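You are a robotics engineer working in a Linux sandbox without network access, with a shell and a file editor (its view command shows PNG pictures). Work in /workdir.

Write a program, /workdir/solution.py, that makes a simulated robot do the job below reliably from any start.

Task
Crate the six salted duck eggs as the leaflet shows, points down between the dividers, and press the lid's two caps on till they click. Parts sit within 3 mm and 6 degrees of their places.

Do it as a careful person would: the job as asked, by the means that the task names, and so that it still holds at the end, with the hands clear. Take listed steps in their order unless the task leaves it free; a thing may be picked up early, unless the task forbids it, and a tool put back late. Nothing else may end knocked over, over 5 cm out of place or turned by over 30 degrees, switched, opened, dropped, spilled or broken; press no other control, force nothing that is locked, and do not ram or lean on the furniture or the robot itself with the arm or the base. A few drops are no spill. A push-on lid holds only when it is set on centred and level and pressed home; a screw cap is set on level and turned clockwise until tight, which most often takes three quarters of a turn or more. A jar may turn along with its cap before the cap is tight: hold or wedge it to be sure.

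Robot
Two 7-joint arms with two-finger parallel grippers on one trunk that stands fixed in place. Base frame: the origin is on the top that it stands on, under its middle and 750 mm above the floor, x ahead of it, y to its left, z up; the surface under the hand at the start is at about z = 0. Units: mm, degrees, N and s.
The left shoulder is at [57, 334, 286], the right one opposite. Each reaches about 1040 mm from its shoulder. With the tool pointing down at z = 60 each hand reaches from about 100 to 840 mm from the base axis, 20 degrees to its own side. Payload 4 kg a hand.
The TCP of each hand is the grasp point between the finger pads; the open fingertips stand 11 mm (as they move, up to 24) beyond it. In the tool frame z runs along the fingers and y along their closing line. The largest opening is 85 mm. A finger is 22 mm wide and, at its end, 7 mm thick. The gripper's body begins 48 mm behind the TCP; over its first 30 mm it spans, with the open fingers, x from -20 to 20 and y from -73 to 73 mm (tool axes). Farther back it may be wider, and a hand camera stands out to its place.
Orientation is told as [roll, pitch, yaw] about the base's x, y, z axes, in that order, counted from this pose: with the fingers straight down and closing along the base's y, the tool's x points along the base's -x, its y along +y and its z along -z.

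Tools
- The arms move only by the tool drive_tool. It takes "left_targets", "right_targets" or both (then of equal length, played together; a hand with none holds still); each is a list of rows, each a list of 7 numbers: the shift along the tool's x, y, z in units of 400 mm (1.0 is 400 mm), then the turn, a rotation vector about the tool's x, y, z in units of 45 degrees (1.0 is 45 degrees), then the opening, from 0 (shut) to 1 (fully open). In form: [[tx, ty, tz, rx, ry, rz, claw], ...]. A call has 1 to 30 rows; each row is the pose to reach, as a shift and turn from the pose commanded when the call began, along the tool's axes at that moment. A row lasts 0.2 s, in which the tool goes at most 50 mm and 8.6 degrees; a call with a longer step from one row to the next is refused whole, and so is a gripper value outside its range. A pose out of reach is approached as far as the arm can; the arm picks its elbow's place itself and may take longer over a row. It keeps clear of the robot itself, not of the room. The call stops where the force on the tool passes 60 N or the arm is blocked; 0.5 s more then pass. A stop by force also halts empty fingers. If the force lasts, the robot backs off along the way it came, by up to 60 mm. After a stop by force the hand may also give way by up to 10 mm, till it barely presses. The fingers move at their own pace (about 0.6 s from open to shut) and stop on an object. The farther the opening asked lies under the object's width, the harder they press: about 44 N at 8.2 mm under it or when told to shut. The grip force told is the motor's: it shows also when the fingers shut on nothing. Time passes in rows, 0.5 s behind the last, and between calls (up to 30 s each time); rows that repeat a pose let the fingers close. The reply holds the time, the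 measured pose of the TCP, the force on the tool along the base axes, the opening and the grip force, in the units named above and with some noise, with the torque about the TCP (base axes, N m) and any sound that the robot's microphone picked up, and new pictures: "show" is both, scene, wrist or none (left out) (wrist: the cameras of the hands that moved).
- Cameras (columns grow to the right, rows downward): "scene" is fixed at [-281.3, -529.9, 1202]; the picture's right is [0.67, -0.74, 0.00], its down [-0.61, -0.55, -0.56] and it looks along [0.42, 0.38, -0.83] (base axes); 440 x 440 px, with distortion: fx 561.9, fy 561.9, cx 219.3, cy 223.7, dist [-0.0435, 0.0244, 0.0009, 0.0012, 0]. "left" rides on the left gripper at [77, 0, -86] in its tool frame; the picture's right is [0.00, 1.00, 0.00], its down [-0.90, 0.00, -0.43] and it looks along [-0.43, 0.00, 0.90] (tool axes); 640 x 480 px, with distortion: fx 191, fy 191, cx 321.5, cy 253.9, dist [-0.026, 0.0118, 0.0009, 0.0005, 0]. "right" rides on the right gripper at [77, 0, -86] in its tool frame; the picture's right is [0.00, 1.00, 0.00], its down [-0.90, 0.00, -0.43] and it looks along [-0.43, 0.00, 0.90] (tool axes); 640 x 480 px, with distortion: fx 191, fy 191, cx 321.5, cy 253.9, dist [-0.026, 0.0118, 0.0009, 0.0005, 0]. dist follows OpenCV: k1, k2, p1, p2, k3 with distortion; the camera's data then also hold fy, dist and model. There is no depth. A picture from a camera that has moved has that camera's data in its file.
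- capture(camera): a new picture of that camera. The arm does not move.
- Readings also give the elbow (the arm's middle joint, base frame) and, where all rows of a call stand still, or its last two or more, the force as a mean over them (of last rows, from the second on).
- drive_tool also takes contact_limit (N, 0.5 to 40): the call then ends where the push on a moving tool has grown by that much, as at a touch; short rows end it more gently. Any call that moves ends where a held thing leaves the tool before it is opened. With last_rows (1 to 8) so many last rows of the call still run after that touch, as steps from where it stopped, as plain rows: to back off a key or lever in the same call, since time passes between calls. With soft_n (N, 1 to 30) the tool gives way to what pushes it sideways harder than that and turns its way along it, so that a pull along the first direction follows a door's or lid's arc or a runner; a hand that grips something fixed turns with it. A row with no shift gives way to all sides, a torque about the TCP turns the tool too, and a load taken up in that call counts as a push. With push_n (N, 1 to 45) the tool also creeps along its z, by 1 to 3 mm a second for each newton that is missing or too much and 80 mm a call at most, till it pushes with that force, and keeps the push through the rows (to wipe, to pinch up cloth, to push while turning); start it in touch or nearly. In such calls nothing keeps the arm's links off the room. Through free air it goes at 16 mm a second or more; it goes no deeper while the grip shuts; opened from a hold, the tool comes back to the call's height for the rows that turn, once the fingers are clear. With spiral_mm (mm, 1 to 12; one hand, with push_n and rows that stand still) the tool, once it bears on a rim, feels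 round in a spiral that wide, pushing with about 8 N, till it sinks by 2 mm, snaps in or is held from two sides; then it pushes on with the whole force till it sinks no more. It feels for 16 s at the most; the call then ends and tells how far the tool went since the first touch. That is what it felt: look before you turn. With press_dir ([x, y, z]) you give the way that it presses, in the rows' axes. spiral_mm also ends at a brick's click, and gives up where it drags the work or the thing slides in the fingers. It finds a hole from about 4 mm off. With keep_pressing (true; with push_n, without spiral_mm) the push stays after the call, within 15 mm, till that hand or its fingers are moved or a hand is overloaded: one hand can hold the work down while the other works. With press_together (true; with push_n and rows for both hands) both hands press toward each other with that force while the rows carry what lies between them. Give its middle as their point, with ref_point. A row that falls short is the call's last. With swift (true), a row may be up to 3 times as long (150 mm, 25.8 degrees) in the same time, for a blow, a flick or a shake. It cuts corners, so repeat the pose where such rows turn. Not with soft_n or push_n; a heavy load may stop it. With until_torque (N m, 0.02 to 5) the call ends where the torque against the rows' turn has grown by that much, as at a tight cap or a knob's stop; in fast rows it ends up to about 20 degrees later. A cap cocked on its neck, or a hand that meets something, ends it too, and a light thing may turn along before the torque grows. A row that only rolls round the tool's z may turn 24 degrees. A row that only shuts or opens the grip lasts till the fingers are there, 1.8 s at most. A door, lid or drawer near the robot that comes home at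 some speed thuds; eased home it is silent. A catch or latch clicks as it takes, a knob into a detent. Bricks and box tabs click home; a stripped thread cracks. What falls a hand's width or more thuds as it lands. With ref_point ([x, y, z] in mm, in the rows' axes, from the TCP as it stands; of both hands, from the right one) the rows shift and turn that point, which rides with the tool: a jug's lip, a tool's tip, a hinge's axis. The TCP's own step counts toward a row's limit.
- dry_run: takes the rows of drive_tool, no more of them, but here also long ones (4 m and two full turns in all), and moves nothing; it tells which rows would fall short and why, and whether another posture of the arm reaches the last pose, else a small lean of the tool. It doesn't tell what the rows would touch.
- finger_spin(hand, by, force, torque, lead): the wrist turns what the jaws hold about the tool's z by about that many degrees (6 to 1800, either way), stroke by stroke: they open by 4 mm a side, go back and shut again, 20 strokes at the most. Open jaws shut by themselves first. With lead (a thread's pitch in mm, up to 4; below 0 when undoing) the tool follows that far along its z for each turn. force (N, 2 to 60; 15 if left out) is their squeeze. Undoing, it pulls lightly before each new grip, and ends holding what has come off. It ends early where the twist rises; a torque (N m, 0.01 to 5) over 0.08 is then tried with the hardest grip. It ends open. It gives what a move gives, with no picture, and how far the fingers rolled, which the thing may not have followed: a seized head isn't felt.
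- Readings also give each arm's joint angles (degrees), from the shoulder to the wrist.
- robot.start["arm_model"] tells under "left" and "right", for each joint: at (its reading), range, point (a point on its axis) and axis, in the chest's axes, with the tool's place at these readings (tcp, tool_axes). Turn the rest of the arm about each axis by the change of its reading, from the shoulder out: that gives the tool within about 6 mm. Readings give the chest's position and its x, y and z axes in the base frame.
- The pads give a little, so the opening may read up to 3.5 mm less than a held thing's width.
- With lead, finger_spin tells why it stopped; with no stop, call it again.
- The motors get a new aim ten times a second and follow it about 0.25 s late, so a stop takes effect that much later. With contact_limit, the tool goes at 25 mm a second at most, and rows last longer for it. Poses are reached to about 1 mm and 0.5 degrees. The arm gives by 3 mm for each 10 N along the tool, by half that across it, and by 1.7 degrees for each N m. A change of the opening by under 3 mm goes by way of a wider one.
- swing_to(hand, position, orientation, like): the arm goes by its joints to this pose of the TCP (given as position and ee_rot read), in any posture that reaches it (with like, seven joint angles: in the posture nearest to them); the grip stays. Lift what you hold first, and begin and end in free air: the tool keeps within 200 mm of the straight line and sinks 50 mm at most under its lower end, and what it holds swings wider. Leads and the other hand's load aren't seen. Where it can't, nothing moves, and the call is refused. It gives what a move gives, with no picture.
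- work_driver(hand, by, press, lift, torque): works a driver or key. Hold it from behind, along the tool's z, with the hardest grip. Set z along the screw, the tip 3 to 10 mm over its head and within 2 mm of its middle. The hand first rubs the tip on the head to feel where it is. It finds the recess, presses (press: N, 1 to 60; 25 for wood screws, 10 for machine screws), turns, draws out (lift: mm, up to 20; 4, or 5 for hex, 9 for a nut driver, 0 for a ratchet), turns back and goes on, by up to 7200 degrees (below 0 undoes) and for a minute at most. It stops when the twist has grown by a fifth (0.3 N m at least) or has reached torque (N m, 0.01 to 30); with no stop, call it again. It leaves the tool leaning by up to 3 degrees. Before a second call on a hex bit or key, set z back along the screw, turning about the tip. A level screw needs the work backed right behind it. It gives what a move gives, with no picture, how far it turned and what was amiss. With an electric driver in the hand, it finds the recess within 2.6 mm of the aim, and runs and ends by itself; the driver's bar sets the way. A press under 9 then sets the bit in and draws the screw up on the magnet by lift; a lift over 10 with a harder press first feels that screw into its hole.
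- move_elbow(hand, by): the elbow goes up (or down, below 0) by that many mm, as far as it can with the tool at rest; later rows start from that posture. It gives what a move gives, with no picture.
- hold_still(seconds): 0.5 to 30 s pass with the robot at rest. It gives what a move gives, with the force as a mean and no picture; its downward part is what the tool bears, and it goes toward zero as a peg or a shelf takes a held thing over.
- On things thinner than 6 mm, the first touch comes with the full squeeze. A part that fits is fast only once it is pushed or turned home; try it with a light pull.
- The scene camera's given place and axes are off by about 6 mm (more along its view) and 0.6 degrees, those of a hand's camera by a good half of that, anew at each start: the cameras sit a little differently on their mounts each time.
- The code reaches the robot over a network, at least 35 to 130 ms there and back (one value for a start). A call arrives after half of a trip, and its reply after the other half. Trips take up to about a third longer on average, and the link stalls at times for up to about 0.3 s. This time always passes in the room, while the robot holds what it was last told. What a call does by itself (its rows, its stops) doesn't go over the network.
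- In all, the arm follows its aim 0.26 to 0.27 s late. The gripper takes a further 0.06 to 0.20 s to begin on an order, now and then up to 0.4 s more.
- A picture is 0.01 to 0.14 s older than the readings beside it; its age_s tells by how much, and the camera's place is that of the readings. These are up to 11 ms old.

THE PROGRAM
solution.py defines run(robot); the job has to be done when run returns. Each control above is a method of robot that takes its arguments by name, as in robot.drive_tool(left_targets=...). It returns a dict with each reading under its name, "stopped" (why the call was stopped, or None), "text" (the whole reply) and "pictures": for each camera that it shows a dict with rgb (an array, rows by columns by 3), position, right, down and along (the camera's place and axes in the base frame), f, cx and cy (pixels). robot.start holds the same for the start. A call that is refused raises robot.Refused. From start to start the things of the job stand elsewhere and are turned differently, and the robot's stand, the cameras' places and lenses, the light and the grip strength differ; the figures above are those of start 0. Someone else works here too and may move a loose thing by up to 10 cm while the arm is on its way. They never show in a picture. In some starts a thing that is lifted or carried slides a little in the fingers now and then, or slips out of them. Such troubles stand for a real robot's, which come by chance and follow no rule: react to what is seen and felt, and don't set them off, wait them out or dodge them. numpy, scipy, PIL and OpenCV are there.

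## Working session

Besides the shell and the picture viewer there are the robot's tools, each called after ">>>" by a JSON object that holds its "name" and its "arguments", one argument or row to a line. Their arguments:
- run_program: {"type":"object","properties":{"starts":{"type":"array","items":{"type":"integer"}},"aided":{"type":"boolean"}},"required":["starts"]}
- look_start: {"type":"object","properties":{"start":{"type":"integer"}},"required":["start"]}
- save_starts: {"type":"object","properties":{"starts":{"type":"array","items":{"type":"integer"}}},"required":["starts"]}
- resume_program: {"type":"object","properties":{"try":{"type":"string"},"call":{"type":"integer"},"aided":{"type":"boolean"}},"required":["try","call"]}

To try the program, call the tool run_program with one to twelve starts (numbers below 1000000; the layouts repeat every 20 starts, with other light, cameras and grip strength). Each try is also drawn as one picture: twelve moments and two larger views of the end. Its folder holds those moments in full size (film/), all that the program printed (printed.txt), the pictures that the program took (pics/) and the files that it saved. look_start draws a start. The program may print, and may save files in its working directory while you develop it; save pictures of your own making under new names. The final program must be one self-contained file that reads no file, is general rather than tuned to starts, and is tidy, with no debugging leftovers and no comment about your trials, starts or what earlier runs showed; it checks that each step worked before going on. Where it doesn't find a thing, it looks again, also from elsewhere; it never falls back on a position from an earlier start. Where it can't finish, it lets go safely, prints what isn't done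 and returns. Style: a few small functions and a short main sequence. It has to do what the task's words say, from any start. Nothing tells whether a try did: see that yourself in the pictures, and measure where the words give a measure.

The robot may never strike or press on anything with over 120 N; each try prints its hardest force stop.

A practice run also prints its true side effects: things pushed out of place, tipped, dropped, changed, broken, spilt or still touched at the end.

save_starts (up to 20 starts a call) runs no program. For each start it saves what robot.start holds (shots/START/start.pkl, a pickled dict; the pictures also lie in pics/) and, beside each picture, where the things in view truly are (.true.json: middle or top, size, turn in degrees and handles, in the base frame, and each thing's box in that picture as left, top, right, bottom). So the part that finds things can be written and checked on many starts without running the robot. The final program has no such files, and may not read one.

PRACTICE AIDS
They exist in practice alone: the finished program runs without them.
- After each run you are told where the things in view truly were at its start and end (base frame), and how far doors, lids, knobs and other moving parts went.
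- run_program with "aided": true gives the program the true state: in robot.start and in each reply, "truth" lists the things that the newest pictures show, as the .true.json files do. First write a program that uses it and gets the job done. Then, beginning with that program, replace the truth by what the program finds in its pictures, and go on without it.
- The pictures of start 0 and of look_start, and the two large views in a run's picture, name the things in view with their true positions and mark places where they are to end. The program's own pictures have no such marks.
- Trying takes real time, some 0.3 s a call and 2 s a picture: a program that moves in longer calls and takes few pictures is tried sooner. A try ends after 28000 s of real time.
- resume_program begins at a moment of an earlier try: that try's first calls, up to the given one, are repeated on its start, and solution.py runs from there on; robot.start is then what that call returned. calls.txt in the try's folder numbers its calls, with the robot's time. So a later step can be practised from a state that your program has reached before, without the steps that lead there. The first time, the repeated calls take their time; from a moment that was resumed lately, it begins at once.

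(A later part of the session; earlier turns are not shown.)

View /workdir/pics/a.png

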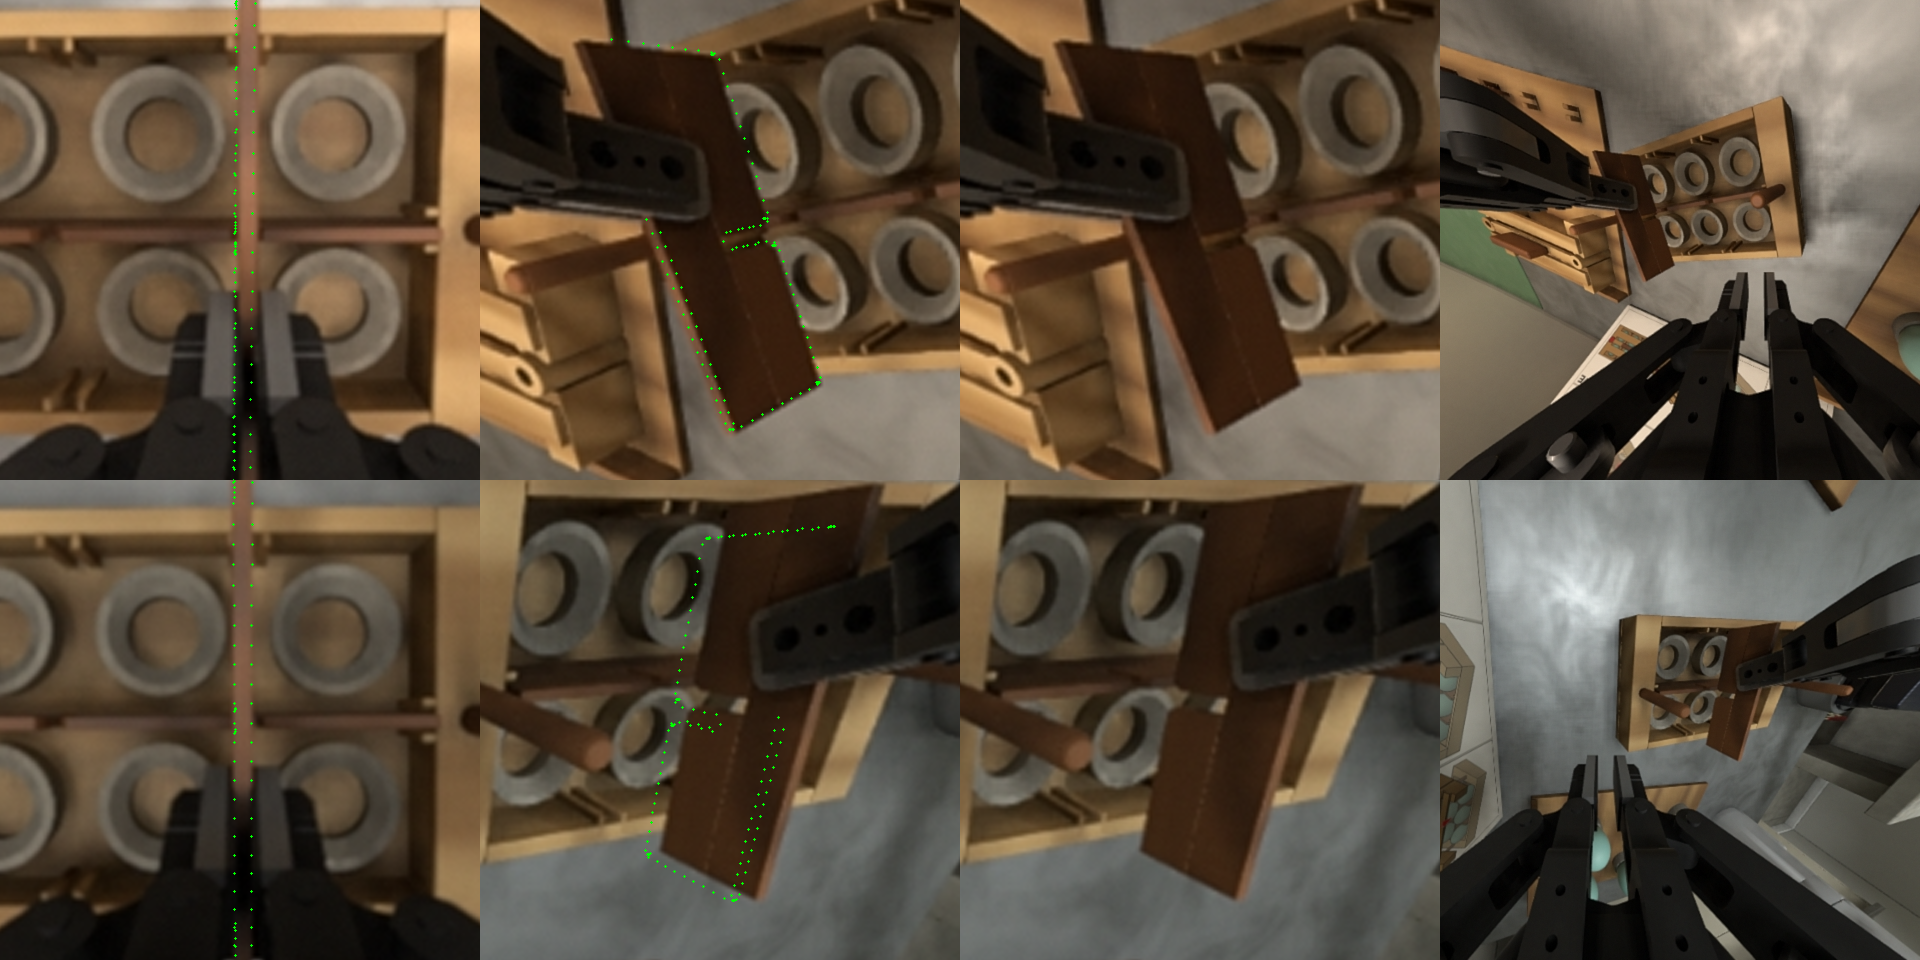

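```bash
cd /workdir && cat src/a_geometry.py src/b_vision.py
```

```text
"""Crate six salted duck eggs: long divider, short dividers, eggs, lid, caps.

Every part is located by fitting its edges to the hand cameras' pictures. One hand
works while the other watches from the side. Poses are 4 x 4 matrices; mm, degrees, N.
"""
import itertools

import cv2
import numpy as np
from scipy import fft, ndimage
from scipy.spatial import ConvexHull
from scipy.spatial.transform import Rotation

inv, norm = np.linalg.inv, np.linalg.norm
BOTH = (-1, 1)


class Trouble(Exception):
    """A step did not work."""


# ---------------------------------------------------------------- poses

def pose(x=0.0, y=0.0, z=0.0, roll=0.0, pitch=0.0, yaw=0.0):
    frame = np.eye(4)
    frame[:3, :3] = Rotation.from_euler("xyz", [roll, pitch, yaw], degrees=True).as_matrix()
    frame[:3, 3] = x, y, z
    return frame


def numbers(frame):
    """x, y, z, roll, pitch and yaw of a pose."""
    return np.r_[frame[:3, 3], Rotation.from_matrix(frame[:3, :3]).as_euler("xyz", degrees=True)]


def carry(frame, points):
    return np.asarray(points) @ frame[:3, :3].T + frame[:3, 3]


def raised(frame, by):
    return pose(z=by) @ frame


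def heading(vector):
    return np.degrees(np.arctan2(vector[1], vector[0]))


def wrap(angle):
    return (angle + 180) % 360 - 180


def unit(vectors):
    return vectors / (norm(vectors, axis=-1, keepdims=True) + 1e-12)


def angle_between(a, b):
    return np.degrees(np.arccos(np.clip(a @ b, -1, 1)))


def distance(a, b):
    return norm(a[:3, 3] - b[:3, 3])


# ---------------------------------------------------------------- the parts' shapes

def line(a, b, step=4):
    """Rows of point and direction along a straight edge."""
    a, b = np.array(a, float), np.array(b, float)
    count = max(1, round(norm(b - a) / step))
    return np.array([np.r_[a + (b - a) * (k + 0.5) / count, unit(b - a)] for k in range(count)])


def polygon(corners):
    return np.vstack([line(a, b) for a, b in zip(corners, np.roll(corners, 1, axis=0))])


def rectangle(x0, x1, y0, y1, z):
    return polygon([(x0, y0, z), (x1, y0, z), (x1, y1, z), (x0, y1, z)])


def circle(x, y, z, radius, count=24):
    a = np.linspace(0, 2 * np.pi, count, endpoint=False)
    return np.c_[x + radius * np.cos(a), y + radius * np.sin(a), z + 0 * a, -np.sin(a), np.cos(a), 0 * a]


def lathe(x, y, heights, radii):
    """Rows of point and outward normal on a body of revolution."""
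    out = circle(0, 0, 0, 1, 72)[:, :3]
    return np.vstack([np.c_[(x, y, z) + r * out, unit(dz * out - (0, 0, dr))] for z, r, dz, dr
                      in zip(heights, radii, np.gradient(heights), np.gradient(radii))])


def box(x0, x1, y0, y1, z0, z1):
    return np.array(list(itertools.product((x0, x1), (y0, y1), (z0, z1))), float)


def drum(x, y, z0, z1, radius):
    return np.vstack([circle(x, y, z, radius, 12)[:, :3] for z in (z0, z1)])


class Shape:
    """Convex solids that hide what is behind them, sharp edges, and a smooth skin."""

    def __init__(self, solids, edges=(), skin=()):
        self.corners = np.vstack(solids)
        self.solids = [np.unique(ConvexHull(s).equations.round(4), axis=0) for s in solids]
        self.edges = np.vstack([np.zeros((0, 6)), *edges])
        self.skin = np.vstack([np.zeros((0, 6)), *skin])

    def outline(self, eye):
        """The edges and the skin's silhouette as seen from eye."""
        sight = unit(self.skin[:, :3] - eye)
        rim = abs((sight * self.skin[:, 3:]).sum(1)) < 0.045
        return np.vstack([self.edges, np.c_[self.skin[rim, :3], np.cross(sight[rim], self.skin[rim, 3:])]])

    def hides(self, eye, points):
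        hidden = np.zeros(len(points), bool)
        for planes in self.solids:
            rate = (points - eye) @ planes[:, :3].T + 1e-9
            meet = -(planes[:, :3] @ eye + planes[:, 3] + 0.3) / rate
            hidden |= np.where(rate < 0, meet, 0).max(1) < np.where(rate > 0, meet, 1).min(1)
        return hidden


POST_X, POST_TOP, RIM, FLOOR, SLOT_X, BOARD_TOP = 98, 101, 41, 9, 29, 8
SEATS = [(x, y) for x in (-58, 0, 58) for y in (-29.5, 29.5)]


def crate_shape():
    solids = [box(86 * s, 110 * s, -65, 65, 0, 40.6) for s in BOTH]
    solids += [box(-110, 110, 57 * s, 65 * s, 0, 40.6) for s in BOTH]
    solids += [drum(POST_X * s, 0, RIM, POST_TOP, 5) for s in BOTH]
    edges = [rectangle(-109.8, 109.8, -64.8, 64.8, 40.6), rectangle(-86.2, 86.2, -57.2, 57.2, 40.6)]
    edges += [circle(x, y, 25.1, 21.5) for x, y in SEATS]
    return Shape(solids, edges, [lathe(POST_X * s, 0, np.arange(46, 97, 4.0), np.full(13, 5.0)) for s in BOTH])


def lid_shape():
    solids, edges = [box(-40, 40, -7, 7, 45, 70), box(-87, 87, -8, 8, 40, 45)], []
    for s in BOTH:
        solids += [box(-108.6, 108.6, 18.2 * s, 43.7 * s, 40, 45), drum(POST_X * s, 0, 0, 46, 12),
                   box(87.2 * s, 108.6 * s, -64.7, 64.7, -3, 39.7)]
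        edges += [rectangle(-108.6, 108.6, 18.2 * s, 43.7 * s, 45), line((-86, 7.9 * s, 45), (86, 7.9 * s, 45)),
                  circle(POST_X * s, 0, 46.2, 12), circle(POST_X * s, 0, 46.2, 5.5)]
        for t in BOTH:
            edges.append(polygon([(x * s, 64.7 * t, z) for x, z in ((87.2, 0), (108.6, 0), (108.6, 39.7), (87.2, 39.7))]))
            edges += [line((x * s, 45 * t, 39.7), (x * s, 64.7 * t, 39.7)) for x in (87.2, 108.6)]
            edges += [line((x * s, 12 * t, 0), (x * s, 64.7 * t, 0)) for x in (87.2, 108.6)]
    return Shape(solids, edges)


def divider_shape(half, notches, side):
    """A plate about its middle, notched half way from above (side 1) or from below (-1)."""
    notch = [(-4.6, 18.7), (-2.7, 16.7), (-2.7, -1), (2.7, -1), (2.7, 16.7), (4.6, 18.7)]
    profile = [(half, 18.7), (half, -18.7), (-half, -18.7), (-half, 18.7)] + [(n + x, z) for n in notches for x, z in notch]
    edges = [polygon([(x, 1.8 * s, z * side) for x, z in profile]) for s in BOTH]
    edges += [line((x, -1, z * side), (x, 1, z * side), 0.5) for x, z in profile if abs(z) > 18]
    stops = [-half] + [n + 2.7 * s for n in notches for s in BOTH] + [half]
    teeth = [box(a, b, -1.9, 1.9, -16.7, 16.7) for a, b in zip(stops[::2], stops[1::2])]
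    return Shape([box(-half, half, -1.9, 1.9, -18.7 * side, -side)] + teeth, edges)


def board_shape():
    edges = [polygon([(-135, -160, 7.6), (135, -160, 7.6), (135, 152, 7.6), (-135, 152, 7.6)]),
             rectangle(-135, 135, 152, 159.7, 29.6)]
    return Shape([box(-135, 135, 152, 160, 0, 29.6)], edges)


def egg_shape():
    """An egg about its middle, point down."""
    t = -np.cos(np.linspace(0, np.pi, 49))
    skin = lathe(0, 0, 31 * t, 22.35 * np.sqrt(1 - t * t) * (1 + 0.14 * t))
    return Shape([skin.reshape(49, 72, 6)[::6, ::6, :3].reshape(-1, 3)], skin=[skin[144:-144]])


def cap_shape():
    """A cap about its middle: open below, with a rounded shoulder."""
    arc = np.radians(np.arange(0, 91, 10))
    skin = lathe(0, 0, np.r_[-9:8:2, 8 + 2 * np.sin(arc)], np.r_[[11.5] * 9, 9.5 + 2 * np.cos(arc)])
    return Shape([drum(0, 0, -10, 8.5, 11.5)], [circle(0, 0, -10, 11.5, 48)], [skin])


def fingertip(gap):
    """How far the fingertips stand beyond the TCP."""
    return np.interp(gap, [0, 23, 45, 60, 85], [24, 24, 21.7, 18.6, 11])


def gripper_shape(gap):
    half, tip = gap / 2, fingertip(gap)
    solids = [box(-18, 18, -22, 22, 49, 80), box(-33, 33, -38, 38, 76, 320)]
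    for s in BOTH:
        solids.append(box(-12.5, 12.5, (half - 0.5) * s, (half + 10) * s, -tip - 1.5, 40 - tip))
        solids.append(np.vstack([box(-9, 9, (half + 6) * s, (half + 15) * s, 14 - tip, 30 - tip),
                                 box(-20, 20, (half - 0.5) * s, (half + 32) * s, 40 - tip, 60 - tip),
                                 box(-20, 20, 6 * s, 50 * s, 72, 90)]))
    return Shape(solids)


# ---------------------------------------------------------------- seeing

CELL = 2.5
TABLE = np.mgrid[60:620:CELL, -600:600:CELL].transpose(1, 2, 0)


class View:
    """A picture, its camera's pose, and the (shape, pose) pairs of the hands that block it."""

    def __init__(self, picture, mount, hands):
        self.picture, self.hands = picture, hands
        self.camera = pose(*picture["position"])
        axes = np.transpose([picture[key] for key in ("right", "down", "along")])
        self.camera[:3, :3] = Rotation.from_matrix(axes).as_matrix()
        self.camera = self.camera @ mount
        self.rgb = cv2.GaussianBlur(np.float32(picture["rgb"]), (0, 0), 0.8)
        grey = self.rgb.mean(2, keepdims=True)
        self.vivid = (2 * self.rgb - grey) * (120 / max(20, np.percentile(grey, 75)))

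    def project(self, points):
        """Pixels of base-frame points; what is behind the camera lands outside the picture."""
        local = carry(inv(self.camera), points)
        x, y = (np.clip(local[..., k] / np.maximum(local[..., 2], 1e-3), -3, 3) for k in (0, 1))
        lens, r = self.picture, x * x + y * y
        k1, k2, p1, p2, k3 = lens.get("dist", np.zeros(5))
        gain = 1 + r * (k1 + r * (k2 + r * k3))
        x, y = x * gain + 2 * p1 * x * y + p2 * (r + 2 * x * x), y * gain + p1 * (r + 2 * y * y) + 2 * p2 * x * y
        return np.stack([lens["f"] * x + lens["cx"], lens.get("fy", lens["f"]) * y + lens["cy"]], -1)

    def shows(self, points, blockers=()):
        pixels = self.project(points)
        seen = ((pixels > 4) & (pixels < np.array(self.rgb.shape[1::-1]) - 5)).all(1)
        for shape, frame in [*self.hands, *blockers]:
            back = inv(frame)
            seen[seen] = ~shape.hides(carry(back, self.camera[:3, 3]), carry(back, points[seen]))
        return seen

    def plan(self, image, height):
        """The image laid flat on the level plane at that height, and where it is valid."""
        points = np.dstack([TABLE, np.full(TABLE.shape[:2], height)])
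        seen = self.shows(points[::4, ::4].reshape(-1, 3)).reshape(points[::4, ::4, 0].shape)
        return sample(image, self.project(points)), np.kron(ndimage.binary_erosion(seen), np.ones((4, 4)))

    def edge_peaks(self, pixels, normals, offsets):
        """Strength, 0 to 1, of the edges that cross each normal at each offset."""
        tangents = normals[:, None, ::-1] * (1, -1)
        spots = pixels[:, None] + normals[:, None] * offsets[:, None]

        def slope(step, side):
            return norm(sum(sample(self.vivid, spots + k * side + step) - sample(self.vivid, spots + k * side - step)
                            for k in (-1, 0, 1)), axis=2) / 3

        across, along = slope(0.75 * normals[:, None], tangents), slope(0.75 * tangents, normals[:, None])
        strength = np.maximum(across - 1.5 * along, 0) ** 2
        peak = across >= ndimage.maximum_filter1d(across, 7, axis=1, mode="constant", cval=np.inf)
        return peak * strength / (strength + 36)


def sample(image, pixels):
    return cv2.remap(image, np.float32(pixels), None, cv2.INTER_CUBIC, borderMode=cv2.BORDER_REPLICATE)


def edge_evidence(view, shape, frame, pivot, blockers, offsets):
    """For each visible outline point: the edges near it, and how far it moves across itself
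    for a step of the thing about pivot (six columns) and of the camera (six more)."""
    outline = shape.outline(carry(inv(frame), view.camera[:3, 3]))
    outline = outline[view.shows(carry(frame, outline[:, :3]), [(shape, frame), *blockers])]
    if len(outline) == 0:
        return np.zeros((0, len(offsets))), np.zeros((0, 12))
    points = carry(frame, outline[:, :3])
    pixels = view.project(points)
    normals = unit(view.project(carry(frame, outline[:, :3] + 0.1 * outline[:, 3:])) - pixels)[:, ::-1] * (1, -1)
    steps = [about @ pose(*step) @ inv(about) for about, size in ((pivot, 0.01), (view.camera, -0.01))
             for step in np.eye(6) * size]
    rates = [((view.project(carry(step, points)) - pixels) * normals).sum(1) * 100 for step in steps]
    return view.edge_peaks(pixels, normals, offsets), np.transpose(rates)


def best_step(peaks, rates, offsets, spread, moved):
    """The step that lays the outline on the most edges: random trials, then least squares."""
    trials = np.random.default_rng(0).normal(size=(1500, 12)) * spread * np.linspace(0, 1.2, 1500)[:, None]
    blurred = ndimage.gaussian_filter1d(ndimage.maximum_filter1d(peaks, 5, axis=1), 3, axis=1, mode="constant")
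    bins = np.clip(np.rint((trials @ rates.T - offsets[0]) * 4), 0, len(offsets) - 1).astype(int)
    step = trials[blurred[np.arange(len(peaks)), bins].sum(1).argmax()]
    for width in (2, 1.5, 1, 1, 0.7, 0.7, 0.7):
        nearness = peaks * np.exp(-0.5 * ((offsets - (rates @ step)[:, None]) / width) ** 2)
        weight, scaled = nearness.max(1), rates * spread
        pull = scaled.T @ (weight * offsets[nearness.argmax(1)]) - moved / np.maximum(spread, 1e-9)
        step = spread * np.linalg.solve(scaled.T * weight @ scaled + np.eye(12), pull)
    return step, weight.sum() / max(len(weight), 25)


def fit(views, shape, frame, spread, blockers=(), pivot=None, camera_spread=(0,) * 6):
    """Refine a pose that is unsure by spread (about pivot). Returns the pose, the share of the
    outline that lies on edges, and the correction that was made to the views' cameras."""
    spread, moved, mount = np.r_[spread, camera_spread], np.zeros(12), np.eye(4)
    pivot = frame if pivot is None else pivot
    for reach in (14, 5, 3):
        offsets = np.arange(-reach, reach + 0.1, 0.25)
        evidence = [edge_evidence(view, shape, frame, pivot, blockers, offsets) for view in views]
        step, score = best_step(*map(np.vstack, zip(*evidence)), offsets, spread, moved)
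        moved += step
        frame, pivot = pivot @ pose(*step[:6]) @ inv(pivot) @ frame, pivot @ pose(*step[:6])
        mount = mount @ pose(*step[6:])
        for view in views:
            view.camera = view.camera @ pose(*step[6:])
    return frame, score, mount


def summits(scores, count):
    """Indices of the highest local maxima of a map of the table."""
    cells = np.argwhere((scores == ndimage.maximum_filter(scores, 7)) & (scores > 0))
    return sorted(map(tuple, cells), key=lambda cell: -scores[cell])[:count]


def search_edges(view, shape, rest, height, count=4):
    """Likely poses of a thing that rests so, from its level edges at that height."""
    plan, valid = view.plan(view.vivid, height)
    dx, dy = np.gradient(cv2.GaussianBlur(plan, (0, 0), 0.8), axis=(0, 1))
    field = ((dx + 1j * dy) ** 2).sum(2)
    spectrum = fft.fft2(np.complex64(field * valid / (abs(field) + 60)))
    points, ways = carry(rest, shape.edges[:, :3]), shape.edges[:, 3:] @ rest[:3, :3].T
    level = (abs(points[:, 2] - height) < 2) & (abs(ways[:, 2]) < 0.1)
    places, ways = points[level] @ (1, 1j, 0) / CELL, ways[level] @ (1, 1j, 0)
    yaws, scores = np.arange(-180, 0, 2.5), []
    for turn in np.exp(1j * np.radians(yaws)):
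        stencil, cells = np.zeros_like(spectrum), np.round(places * turn)
        stencil[cells.real.astype(int), cells.imag.astype(int)] = -(ways * turn) ** 2
        scores.append(fft.ifft2(spectrum * fft.fft2(stencil).conj()).real)
    best = np.argmax(scores, 0)
    return [pose(*TABLE[cell], yaw=yaws[best[cell]]) @ rest for cell in summits(np.max(scores, 0), count)]
```

```bash
cd /workdir && cat src/c_hand.py dev/x1.py
```

```text
# ---------------------------------------------------------------- moving

TOOL = np.diag([-1.0, 1, -1, 1])
CAMERA, WRIST = (-77, 0, 86), (0, 0, 309)
BODY = [(0, 0, -20), (0, 0, 50), CAMERA, (0, 0, 120), (0, 0, 210), WRIST]


def between(a, b, share, turn_share=None):
    """The pose that lies that share of the way from a to b."""
    turn = Rotation.from_matrix(b[:3, :3] @ a[:3, :3].T).as_rotvec()
    frame = a + share * (b - a)
    frame[:3, :3] = Rotation.from_rotvec(turn * (turn_share or share)).as_matrix() @ a[:3, :3]
    return frame


def turn_between(a, b):
    return np.degrees(Rotation.from_matrix(b[:3, :3] @ a[:3, :3].T).magnitude())


class Hand:
    """One arm. Its frame lies at the TCP: z up the wrist, y along the closing line, the camera at -x."""

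    def __init__(self, robot, name, side):
        self.robot, self.name, self.side, self.other = robot, name, side, None
        self.shoulder, self.mount = np.array([60, 330 * side, 286]), np.eye(4)
        self.read(robot.start)
        self.aim, self.opening = self.frame, 85

    def read(self, reply):
        self.reply, self.gap = reply, reply[self.name + "_finger_gap"]
        self.frame = pose(*reply[self.name + "_position"], *reply[self.name + "_ee_rot"])

    def move(self, *stops, step=40, **options):
        """Go through these poses in straight lines; tells whether the last one was reached."""
        path = []
        for a, b in zip((self.aim, *stops), stops):
            count = 1 + int(max(distance(a, b) / step, turn_between(a, b) / 8))
            path += [between(a, b, (k + 1) / count) for k in range(count)]
        for leg in (path[k:k + 30] for k in range(0, len(path), 30)):
            rows = [np.r_[s[:3, 3] / 400, Rotation.from_matrix(s[:3, :3]).as_rotvec(degrees=True) / 45,
                          self.opening / 85].tolist() for s in TOOL @ inv(self.aim) @ leg @ TOOL]
            self.read(self.robot.drive_tool(**{self.name + "_targets": rows}, **options))
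            straight = turn_between(leg[-1], self.frame) < 1.5
            there = straight and distance(leg[-1], self.frame) < 5 and not self.reply["stopped"]
            self.aim = between(leg[-1], self.frame, 0.5 if there else 1, 0.2 if straight else 1)
            if not there:
                return False
        return True

    def grip(self, opening):
        self.opening = np.clip(opening, 0, 85)
        self.move(self.aim, self.aim)

    def posture(self, frame):
        """The wrist's range and bearing from the shoulder, then the tool's height, roll, pitch and twist."""
        arm, (z, roll, pitch, yaw) = carry(frame, WRIST) - self.shoulder, numbers(frame)[2:]
        return np.array([norm(arm[:2]), heading(arm), z, roll, pitch, wrap(yaw - heading(arm) - 180)])

    def posed(self, reach, bearing, z, roll, pitch, twist):
        frame = pose(0, 0, z, roll, pitch, twist + bearing + 180)
        frame[:2, 3] = (self.shoulder + carry(pose(yaw=bearing), (reach, 0, 0)) - carry(frame, WRIST))[:2]
        return frame

    def strain(self, frame):
        """0 for an easy pose, over 1 for one that the arm cannot take."""
        reach, twist = norm(carry(frame, WRIST) - self.shoulder), self.posture(frame)[5]
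        return max(0, (300 - reach) / 35, (reach - 660) / 50, (abs(twist) - 110) / 55)

    def travel(self, target, height=0):
        """Up, round the shoulder at that height or more, and down to target."""
        start, end = self.posture(self.aim), self.posture(target)
        start[2], end[2] = max(start[2], height), max(end[2], height)
        count = 2 + int(max(abs(end - start)[[1, 3, 4, 5]]) / 20)
        if not self.move(*(self.posed(*p) for p in np.linspace(start, end, count)), target):
            raise Trouble(f"the {self.name} hand was stopped on its way")

    def lookout(self, work, slant):
        """Poses, close by and aside, from which to watch the other hand at that angle to its closing line."""
        def cost(near):
            room = norm(carry(near, BODY)[:, None] - carry(work, BODY), axis=2).min()
            sight = 90 - abs(angle_between(unit(carry(near, CAMERA)[:2] - work[:2, 3]), work[:2, 1]) - 90)
            return max(self.strain(near), self.strain(aside @ near), (160 - room) / 30) ** 2 + ((sight - slant) / 40) ** 2

        aside = pose(0, 80 * self.side, 25)
        near = min((pose(*work[:3, 3], yaw=bearing * self.side) @ pose(150, 0, 35, roll=18 * s, yaw=68 * s)
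                    for bearing in range(20, 120, 10) for s in BOTH), key=cost)
        return near, aside @ near

    def get_ready(self):
        """Take the elbow-up posture, from which the whole table is within the joints' ranges."""
        place, side = [360, 330 * self.side, 200], self.side
        self.move(pose(*place))
        self.robot.move_elbow(hand=self.name, by=200)
        self.read(self.robot.swing_to(hand=self.name, position=place, orientation=[0, 0, 90 * side],
                                      like=[0, 10, 0, 120, 0, 55, 90]))
        self.aim = pose(*place, yaw=90 * side)
        if distance(self.aim, self.frame) > 5 or turn_between(self.aim, self.frame) > 2:
            self.aim = self.frame
            raise Trouble(f"the {self.name} arm did not reach its working posture")

    def look(self):
        picture = self.robot.capture(camera=self.name)["pictures"][self.name]
        return View(picture, self.mount, [(gripper_shape(hand.gap), hand.frame) for hand in (self, self.other)])

class Kind:
    def __init__(s, **k): s.__dict__.update(k)
def grips(x, low, leans):
    return [(lean, pose(x, 0, low + 11 * np.sin(np.radians(lean)), pitch=lean) @ pose(z=24)) for lean in leans]
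def end_first(half, hover):
    tilt = pose(z=-19, pitch=np.degrees(3.7 / half)) @ pose(z=19)
    return [pose(-1.5, 0, hover) @ tilt, pose(-1.5, 0, 30) @ tilt, pose(2, 0, 30) @ tilt, pose(2, 0, 23) @ tilt, pose(0.5, 0, 19), pose(0.5, 0, -3)]
LEANS = range(0, 45, 5)
CRATE = crate_shape()
N = [0]
CLOSED = lid_shape()
CLOSED.edges[:, 2] += 41
for p in CLOSED.solids: p[:, 3] -= 41 * p[:, 2]
CLOSED.solids += CRATE.solids; CLOSED.edges = np.vstack([CLOSED.edges, CRATE.edges[:-144]]); CLOSED.skin = CRATE.skin
LONG = Kind(name="long divider", shape=divider_shape(84.6, (-29, 29), 1), width=4, squeeze=9, yaws=(0, 180), put=(0, 180), grips=grips(0, 0, LEANS), way=end_first(85, 42))
SHORT = Kind(name="short divider", shape=divider_shape(55.6, (0,), -1), width=4, squeeze=9, yaws=(0, 180), put=(0, 180), grips=grips(18, 0, LEANS), way=end_first(56, 44))
EGG = Kind(name="salted duck egg", shape=egg_shape(), width=45, squeeze=7, yaws=range(0, 360, 15), put=(0, 180), grips=[(l, pose(0, 0, 6.5 + 10 * np.sin(np.radians(l)), pitch=l) @ pose(z=21.7)) for l in LEANS], way=[pose(z=42), pose(z=4)])
LID = Kind(name="slatted lid", shape=lid_shape(), width=14, squeeze=14, yaws=(0, 180), put=(0, 180), grips=grips(0, 47, LEANS), way=[pose(z=68), pose(z=-3)])
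CAP = Kind(name="post cap", shape=cap_shape(), width=23, squeeze=10, yaws=range(0, 360, 15), put=range(0, 360, 15), grips=[(l, pose(z=2, pitch=l) @ pose(z=16)) for l in LEANS], way=[pose(z=22), pose(z=0)])
def true(name):
    out = []
    for t in SPY[0].truth:
        if t["name"] == name:
            x, y, z = t["centre"]
            if name in ("egg crate", "slatted lid"): z = t["foot_top_z"][0]
            out.append(pose(x, y, z, yaw=t["yaw"] + (90 if name == "short divider" else 0)))
    return out
def calibrate(hand, crate):
    views = []
    bearing = heading(crate[:3, 3] - hand.shoulder)
    for twist in (-90, 0, 90):
        hand.travel(pose(*crate[:2, 3], 145, yaw=bearing + 180 + twist * hand.side) @ pose(30), 145)
        views.append(hand.look())
    crate, score, hand.mount = fit(views, CRATE, crate, (3, 3, 0, 0, 0, 1.5), camera_spread=(3, 3, 3, .4, .4, .4))
    log("mount", numbers(hand.mount))
    hand.travel(pose(380, 280 * hand.side, 180, yaw=90 * hand.side))
    return crate
def plan(hand, kind, place, seat):
    def ease(f): return hand.strain(f) ** 2 + abs(hand.posture(f)[5]) / 1000
    def option(lean, grip):
        a = min((place @ pose(yaw=y) for y in kind.yaws), key=lambda f: ease(f @ grip))
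        b = min((seat @ pose(yaw=y) for y in kind.put), key=lambda f: ease(f @ grip))
        return ease(a @ grip) + ease(b @ grip) + lean / 20, a, b, grip
    return min((option(*g) for g in kind.grips), key=lambda o: o[0])
def transfer(hand, kind, crate, seat):
    part = [p for p in true(kind.name) if (abs(numbers(inv(crate) @ p)[:2]) > (110, 65)).any()][0]
    cost, part, goal, grip = plan(hand, kind, part, crate @ seat)
    seat = inv(crate) @ goal
    log("=====", kind.name, "cost %.2f" % cost, numbers(grip))
    hand.opening = min(85, kind.width + 26)
    hand.travel(raised(part @ grip, 50), 160)
    near, aside = hand.other.lookout(goal @ kind.way[0] @ grip, 65 if kind in (EGG, CAP) else 0)
    hand.other.opening = 10
    hand.other.travel(aside, 160)
    part, score, _ = fit([hand.look()], kind.shape, part, (2, 2, 0, 0, 0, 1))
    hand.move(raised(part @ grip, 25), part @ grip, step=5, contact_limit=4)
    hand.grip(0 if kind is EGG and N[0] == 10 else kind.width - kind.squeeze)
    held = inv(hand.frame) @ part
    log("held", numbers(held))
    hand.move(raised(hand.aim, 30), step=10)
    hand.travel(raised(crate @ seat @ kind.way[0], 5) @ inv(held), 175 if kind is not LID else 190)
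    hand.other.move(near)
    views = [hand.look(), hand.other.look()]
    crate, score, _ = fit(views, CLOSED if kind is CAP else CRATE, crate, (2, 2, 0, 0, 0, 1), [(kind.shape, hand.frame @ held)])
    part, score, _ = fit(views, kind.shape, hand.frame @ held, (3, .5, 3, .5, 0 if kind is EGG else 4, .5), pivot=hand.frame @ pose(z=-15))
    held = inv(hand.frame) @ part
    log("held", numbers(held))
    way = [crate @ seat @ w @ inv(held) for w in kind.way]
    hand.move(way[0])
    log("error", numbers(inv(crate @ seat) @ hand.frame @ held))
    hand.move(*way, step=3, contact_limit=8)
    log("error", numbers(inv(crate @ seat) @ hand.frame @ held))
    if kind is EGG:
        N[0] += 2
        hand.move(way[-1])
        if N[0] % 2: hand.move(raised(way[-1], -3))
        else: hand.move(raised(way[-1], -7), step=1, contact_limit=2.5)
        log("error", "AB"[1 - N[0] % 2], numbers(inv(crate @ seat) @ hand.frame @ held))
    if kind is CAP:
        hand.move(*[hand.aim] * 6, push_n=25)
        log("error", numbers(inv(crate @ seat) @ hand.frame @ held))
    hand.grip(kind.width + 5)
    hand.move(raised(hand.aim, 60), step=20)
    views = [hand.look(), hand.other.look()]
    crate, score, _ = fit(views, CLOSED if kind in (LID, CAP) else CRATE, crate, (2, 2, 0, 0, 0, 1))
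    part, score, _ = fit(views, kind.shape, crate @ seat, (1, 1, 2, 2, 2, 1) if kind is not EGG else (0, 0, 1, 8, 8, 0), [(CRATE, crate)], pivot=crate @ seat @ pose(z=-7.5))
    t = min(SPY[0].truth, key=lambda t: norm(part[:3, 3] - t['centre']) + 999 * (t['name'] != kind.name)); log('RESULT', kind.name, numbers(inv(crate @ seat) @ part), 'tilt %.1f' % angle_between(part[:3, 2], np.array([0, 0, 1])), 'true', carry(inv(crate @ seat), t['centre']), t['tilt'])
    hand.other.move(aside)
    return crate
def run(robot):
    left, right = Hand(robot, "left", 1), Hand(robot, "right", -1)
    left.other, right.other = right, left
    left.get_ready(); right.get_ready()
    crate = true("egg crate")[0]
    for hand in (left, right): crate = calibrate(hand, crate)
    steps = [(right, LONG, pose(z=30))] + [(right, SHORT, pose(x, z=30, yaw=90)) for x in (29, -29)]
    steps += [(left, EGG, pose(x, y, 44, yaw=-45 if x * y > 0 else 45)) for x, y in SEATS]
    steps += [(right, LID, pose(z=41))] + [(right, CAP, pose(x, z=98)) for x in (98, -98)]
    for hand, kind, seat in steps:
        for attempt in range(3):
            try:
                crate = transfer(hand, kind, crate, seat); break
            except Trouble as e:
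                log("TROUBLE", e); hand.grip(60); hand.look(); hand.other.look()
        else: return
```

```bash
cd /workdir && cat dev/hooks.py dev/core.py dev/inhand.py dev/L; ls; ls dev runs
```

```text
# ================= dev hooks
import pickle, os
np.set_printoptions(precision=1, suppress=True, linewidth=200)
class Spy:
    def __init__(s, robot):
        s.r, s.start, s.Refused, s.n = robot, robot.start, robot.Refused, 0
        s.truth = robot.start.get("truth"); s.f = open("log.txt", "w"); s.known = set(); s.note(robot.start, quiet=True)
    def note(s, r, quiet=False):
        for t in r.get("truth") or []:
            key = (t["name"], tuple(t["centre"]), t["tilt"], t["yaw"] if "egg" != t["name"][-3:] and "cap" not in t["name"] else 0)
            if key not in s.known:
                new = not quiet and not any(k[0] == key[0] and norm(np.subtract(k[1], key[1])) < 6 for k in s.known)
                free = all(r[h + "_finger_force"] < 4 or r[h + "_finger_gap"] < 1 or norm(np.subtract(r[h + "_position"], key[1])) > 60 for h in ("left", "right") if h + "_position" in r)
                s.known.add(key); s.log("      TRUE", *key, "MOVED@%d" % s.n if new and free else "")
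        if r.get("truth"): s.truth = r["truth"]
    def log(s, *a): print(*a, file=s.f, flush=True)
    def __getattr__(s, name):
        def call(**kw):
            try: r = getattr(s.r, name)(**kw)
            except s.r.Refused as e:
                s.log("REFUSED", name, e); raise
            s.n += 1
            h = kw.get("hand") or kw.get("camera") or ("left" if "left_targets" in kw else "right")
            if name in ("capture", "dry_run"): s.log(s.n, name, h); s.note(r); return r
            extra = [l for l in r["text"].split("\n") if l and not l.startswith(("left_", "right_", "chest", "t:")) and "joints allow" not in l]
            extra = [e.replace("the force on the tool changed by as much as was asked; the commanded pose now lies on the row's line, as far along as the tool got", "TOUCH") for e in extra]
            s.log(s.n, name[:5], h[0], r["t"], {k: (len(v) if k.endswith("targets") else v) for k, v in kw.items() if k not in ("hand", "position", "orientation", "like") and not k.endswith("targets")} or "",
                  r[h + "_position"], r[h + "_ee_rot"], "F", r[h + "_contact_force"], "g", r[h + "_finger_gap"], r[h + "_finger_force"], "j", [int(a) for a in r[h + "_joint angles"]], *extra)
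            s.note(r)
            if r.get("truth") and r[h + "_finger_force"] > 4 and r[h + "_finger_gap"] > 1:
                H = pose(*r[h + "_position"], *r[h + "_ee_rot"])
                t = min((t for t in r["truth"] if "board" not in t["name"] and "crate" not in t["name"]), key=lambda t: norm(carry(H, (0, 0, -25)) - t["centre"]))
                s.log("      INHAND", t["name"], carry(inv(H), t["centre"]), t["tilt"])
            return r
        return call
SPY = []
def log(*a): SPY[0].log("   ", *a)
_look = Hand.look
def look(self):
    v = _look(self)
    p = dict(v.picture); p["rgb"] = cv2.imencode(".png", p["rgb"])[1]
    pickle.dump(dict(picture=p, mount=self.mount, hands=[(h.gap, h.frame) for h in (self, self.other)], truth=SPY[0].truth), open(f"v{SPY[0].n:03d}_{self.name}.pkl", "wb"))
    return v
Hand.look = look
_fit = fit
def fit(views, shape, frame, spread, *a, **k):
    out = _fit(views, shape, frame, spread, *a, **k)
    log("fit", len(views), np.ptp(shape.corners, axis=0).round().astype(int), numbers(out[0]), "d", numbers(inv(frame) @ out[0]), "score %.2f" % out[1])
    return out
_run = run
def run(robot):
    SPY.append(Spy(robot))
    _run(SPY[0])
import glob,pickle,json,time
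for f in sorted(glob.glob('/workdir/src/*.py')): exec(compile(open(f).read(),f,'exec'))
def load(f): return pickle.load(open(sorted(glob.glob(f))[0],'rb'))
def pkview(f,mount=np.eye(4)):
    p=load(f); H=np.eye(4);H[:3,:3]=p['R']@np.diag([-1,1,-1]);H[:3,3]=p['tcp']
    return View(p,mount,[(gripper_shape(p['gap']),H)])
def draw(view,things,Z=1.4,mask=False):
    im=cv2.resize(np.ascontiguousarray(view.picture['rgb'][:,:,::-1]),None,fx=Z,fy=Z,interpolation=cv2.INTER_CUBIC)
    for s,T in things:
        o=s.outline(carry(inv(T),view.camera[:3,3])); P=carry(T,o[:,:3]); ok=view.shows(P,things)
        for q in view.project(P[ok]): cv2.circle(im,tuple(np.round((q+.5)*Z-.5).astype(int).tolist()),1,(0,255,0),-1)
    if mask:
        g=np.mgrid[-2:2:.02,-1.5:1.5:.02].reshape(2,-1).T; P=carry(view.camera,np.c_[g,np.ones(len(g))]*400)
        for q in view.project(P[~view.shows(P)]): cv2.circle(im,tuple(np.round((q+.5)*Z-.5).astype(int).tolist()),0,(255,0,255),-1)
    return im
def sheet(ims,cols,out='/workdir/pics/a.png'):
    ims=list(ims)
    while len(ims)%cols: ims.append(ims[0]*0)
    cv2.imwrite(out,np.vstack([np.hstack(ims[i:i+cols]) for i in range(0,len(ims),cols)]))
np.set_printoptions(precision=2,suppress=True,linewidth=170)
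def view(run,n):
    d=load(f'/workdir/runs/{run if isinstance(run,str) else "%03d_*"%run}/v{n:03d}_*.pkl'); p=dict(d['picture']); p['rgb']=cv2.imdecode(p['rgb'],1)
    v=View(p,d['mount'],[(gripper_shape(g),H) for g,H in d['hands']]); v.truth=d['truth']; v.hand=d['hands'][0][1]; return v
CRATE, LID, EGG, CAP = crate_shape(), lid_shape(), egg_shape(), cap_shape()
LONG, SHORT = divider_shape(84.6, (-29, 29), 1), divider_shape(55.6, (0,), -1)
def crop(view,things,centre,half=(110,80),Z=4):
    im=draw(view,things,Z=Z); c=view.project(np.array(centre,float))
    x0=int(np.clip(c[0]-half[0],0,640-2*half[0])); y0=int(np.clip(c[1]-half[1],0,480-2*half[1]))
    return im[int(y0*Z):int(y0*Z)+int(2*half[1]*Z),int(x0*Z):int(x0*Z)+int(2*half[0]*Z)]
def rectify(v,T,xr,zr,y,S=8,grid=None):
    X,Zz=np.meshgrid(np.arange(xr[0],xr[1],1/S),np.arange(zr[1],zr[0],-1/S))
    im=sample(np.float32(v.picture['rgb']),v.project(carry(T,np.dstack([X,0*X+y,Zz]))))
    im=np.ascontiguousarray(np.uint8(np.clip(im*1.6,0,255))[:,:,::-1])
    for x,z in grid or []: cv2.drawMarker(im,(int((x-xr[0])*S),int((zr[1]-z)*S)),(0,255,0),0,30,1)
    return im
import sys,re,glob,numpy as np
for d in sys.argv[1:]:
  for f in glob.glob(f'/workdir/runs/{int(d):03d}_*/log.txt'):
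    print(f); prev=None; last=''
    for l in open(f):
        l=l.rstrip(); s=re.sub(r' j \[[^]]*\]','',l).strip()
        if l[:1].isdigit(): last=s
        if '=====' in l: prev=None
        if 'INHAND' in l:
            v=np.array(re.search(r'\[(.*)\]',l).group(1).split(),float)
            if prev is not None and 'push_n' not in last and np.linalg.norm(v-prev)>1.7: print('  SLIDE',s,'from',prev,'|',last[:50])
            prev=v
        if 'RESULT' in l:
            v=np.array(re.search(r'true \[(.*)\]',l).group(1).split(),float)-(0,0,35*('lid' in l))
            if np.linalg.norm(v)>2.2 or int(l.split()[-1])>3: print('  ',s)
        if re.search('TROUBLE|left the tool|thud|leant|REFUSED|MOVED',l) or ('out of reach' in l and 'move_' not in l): print('  ',s[:260])
#!/bin/bash
sed -n "/^$2 /,/^$3 /p" /workdir/runs/$1/log.txt | sed -E "${J:-s/ j \[[^]]*\]//}" | sed -E 's/stops so far: [0-9]+, the hardest at [0-9]+ N//; s/; the commanded pose is now the measured one//' | cut -c1-${W:-170} | grep -v -E "capture|INHAND|${X:-zzz}"
dev
pics
runs
shots
solution.py
src
start0
dev:
L
ba.py
core.py
geo.py
hooks.py
inhand.py
lib0.py
measure.py
measure2.py
mont.py
t1.py
t2.py
t3.py
tri.py
x1.py
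x2.py

runs:
002_start1
003_start0
004_start0
005_start0
006_start0
007_start0
008_start0
009_start0
010_start0
011_start1
011_start2
011_start3
012_start10
012_start11
012_start4
012_start5
012_start6
012_start7
012_start8
012_start9
```

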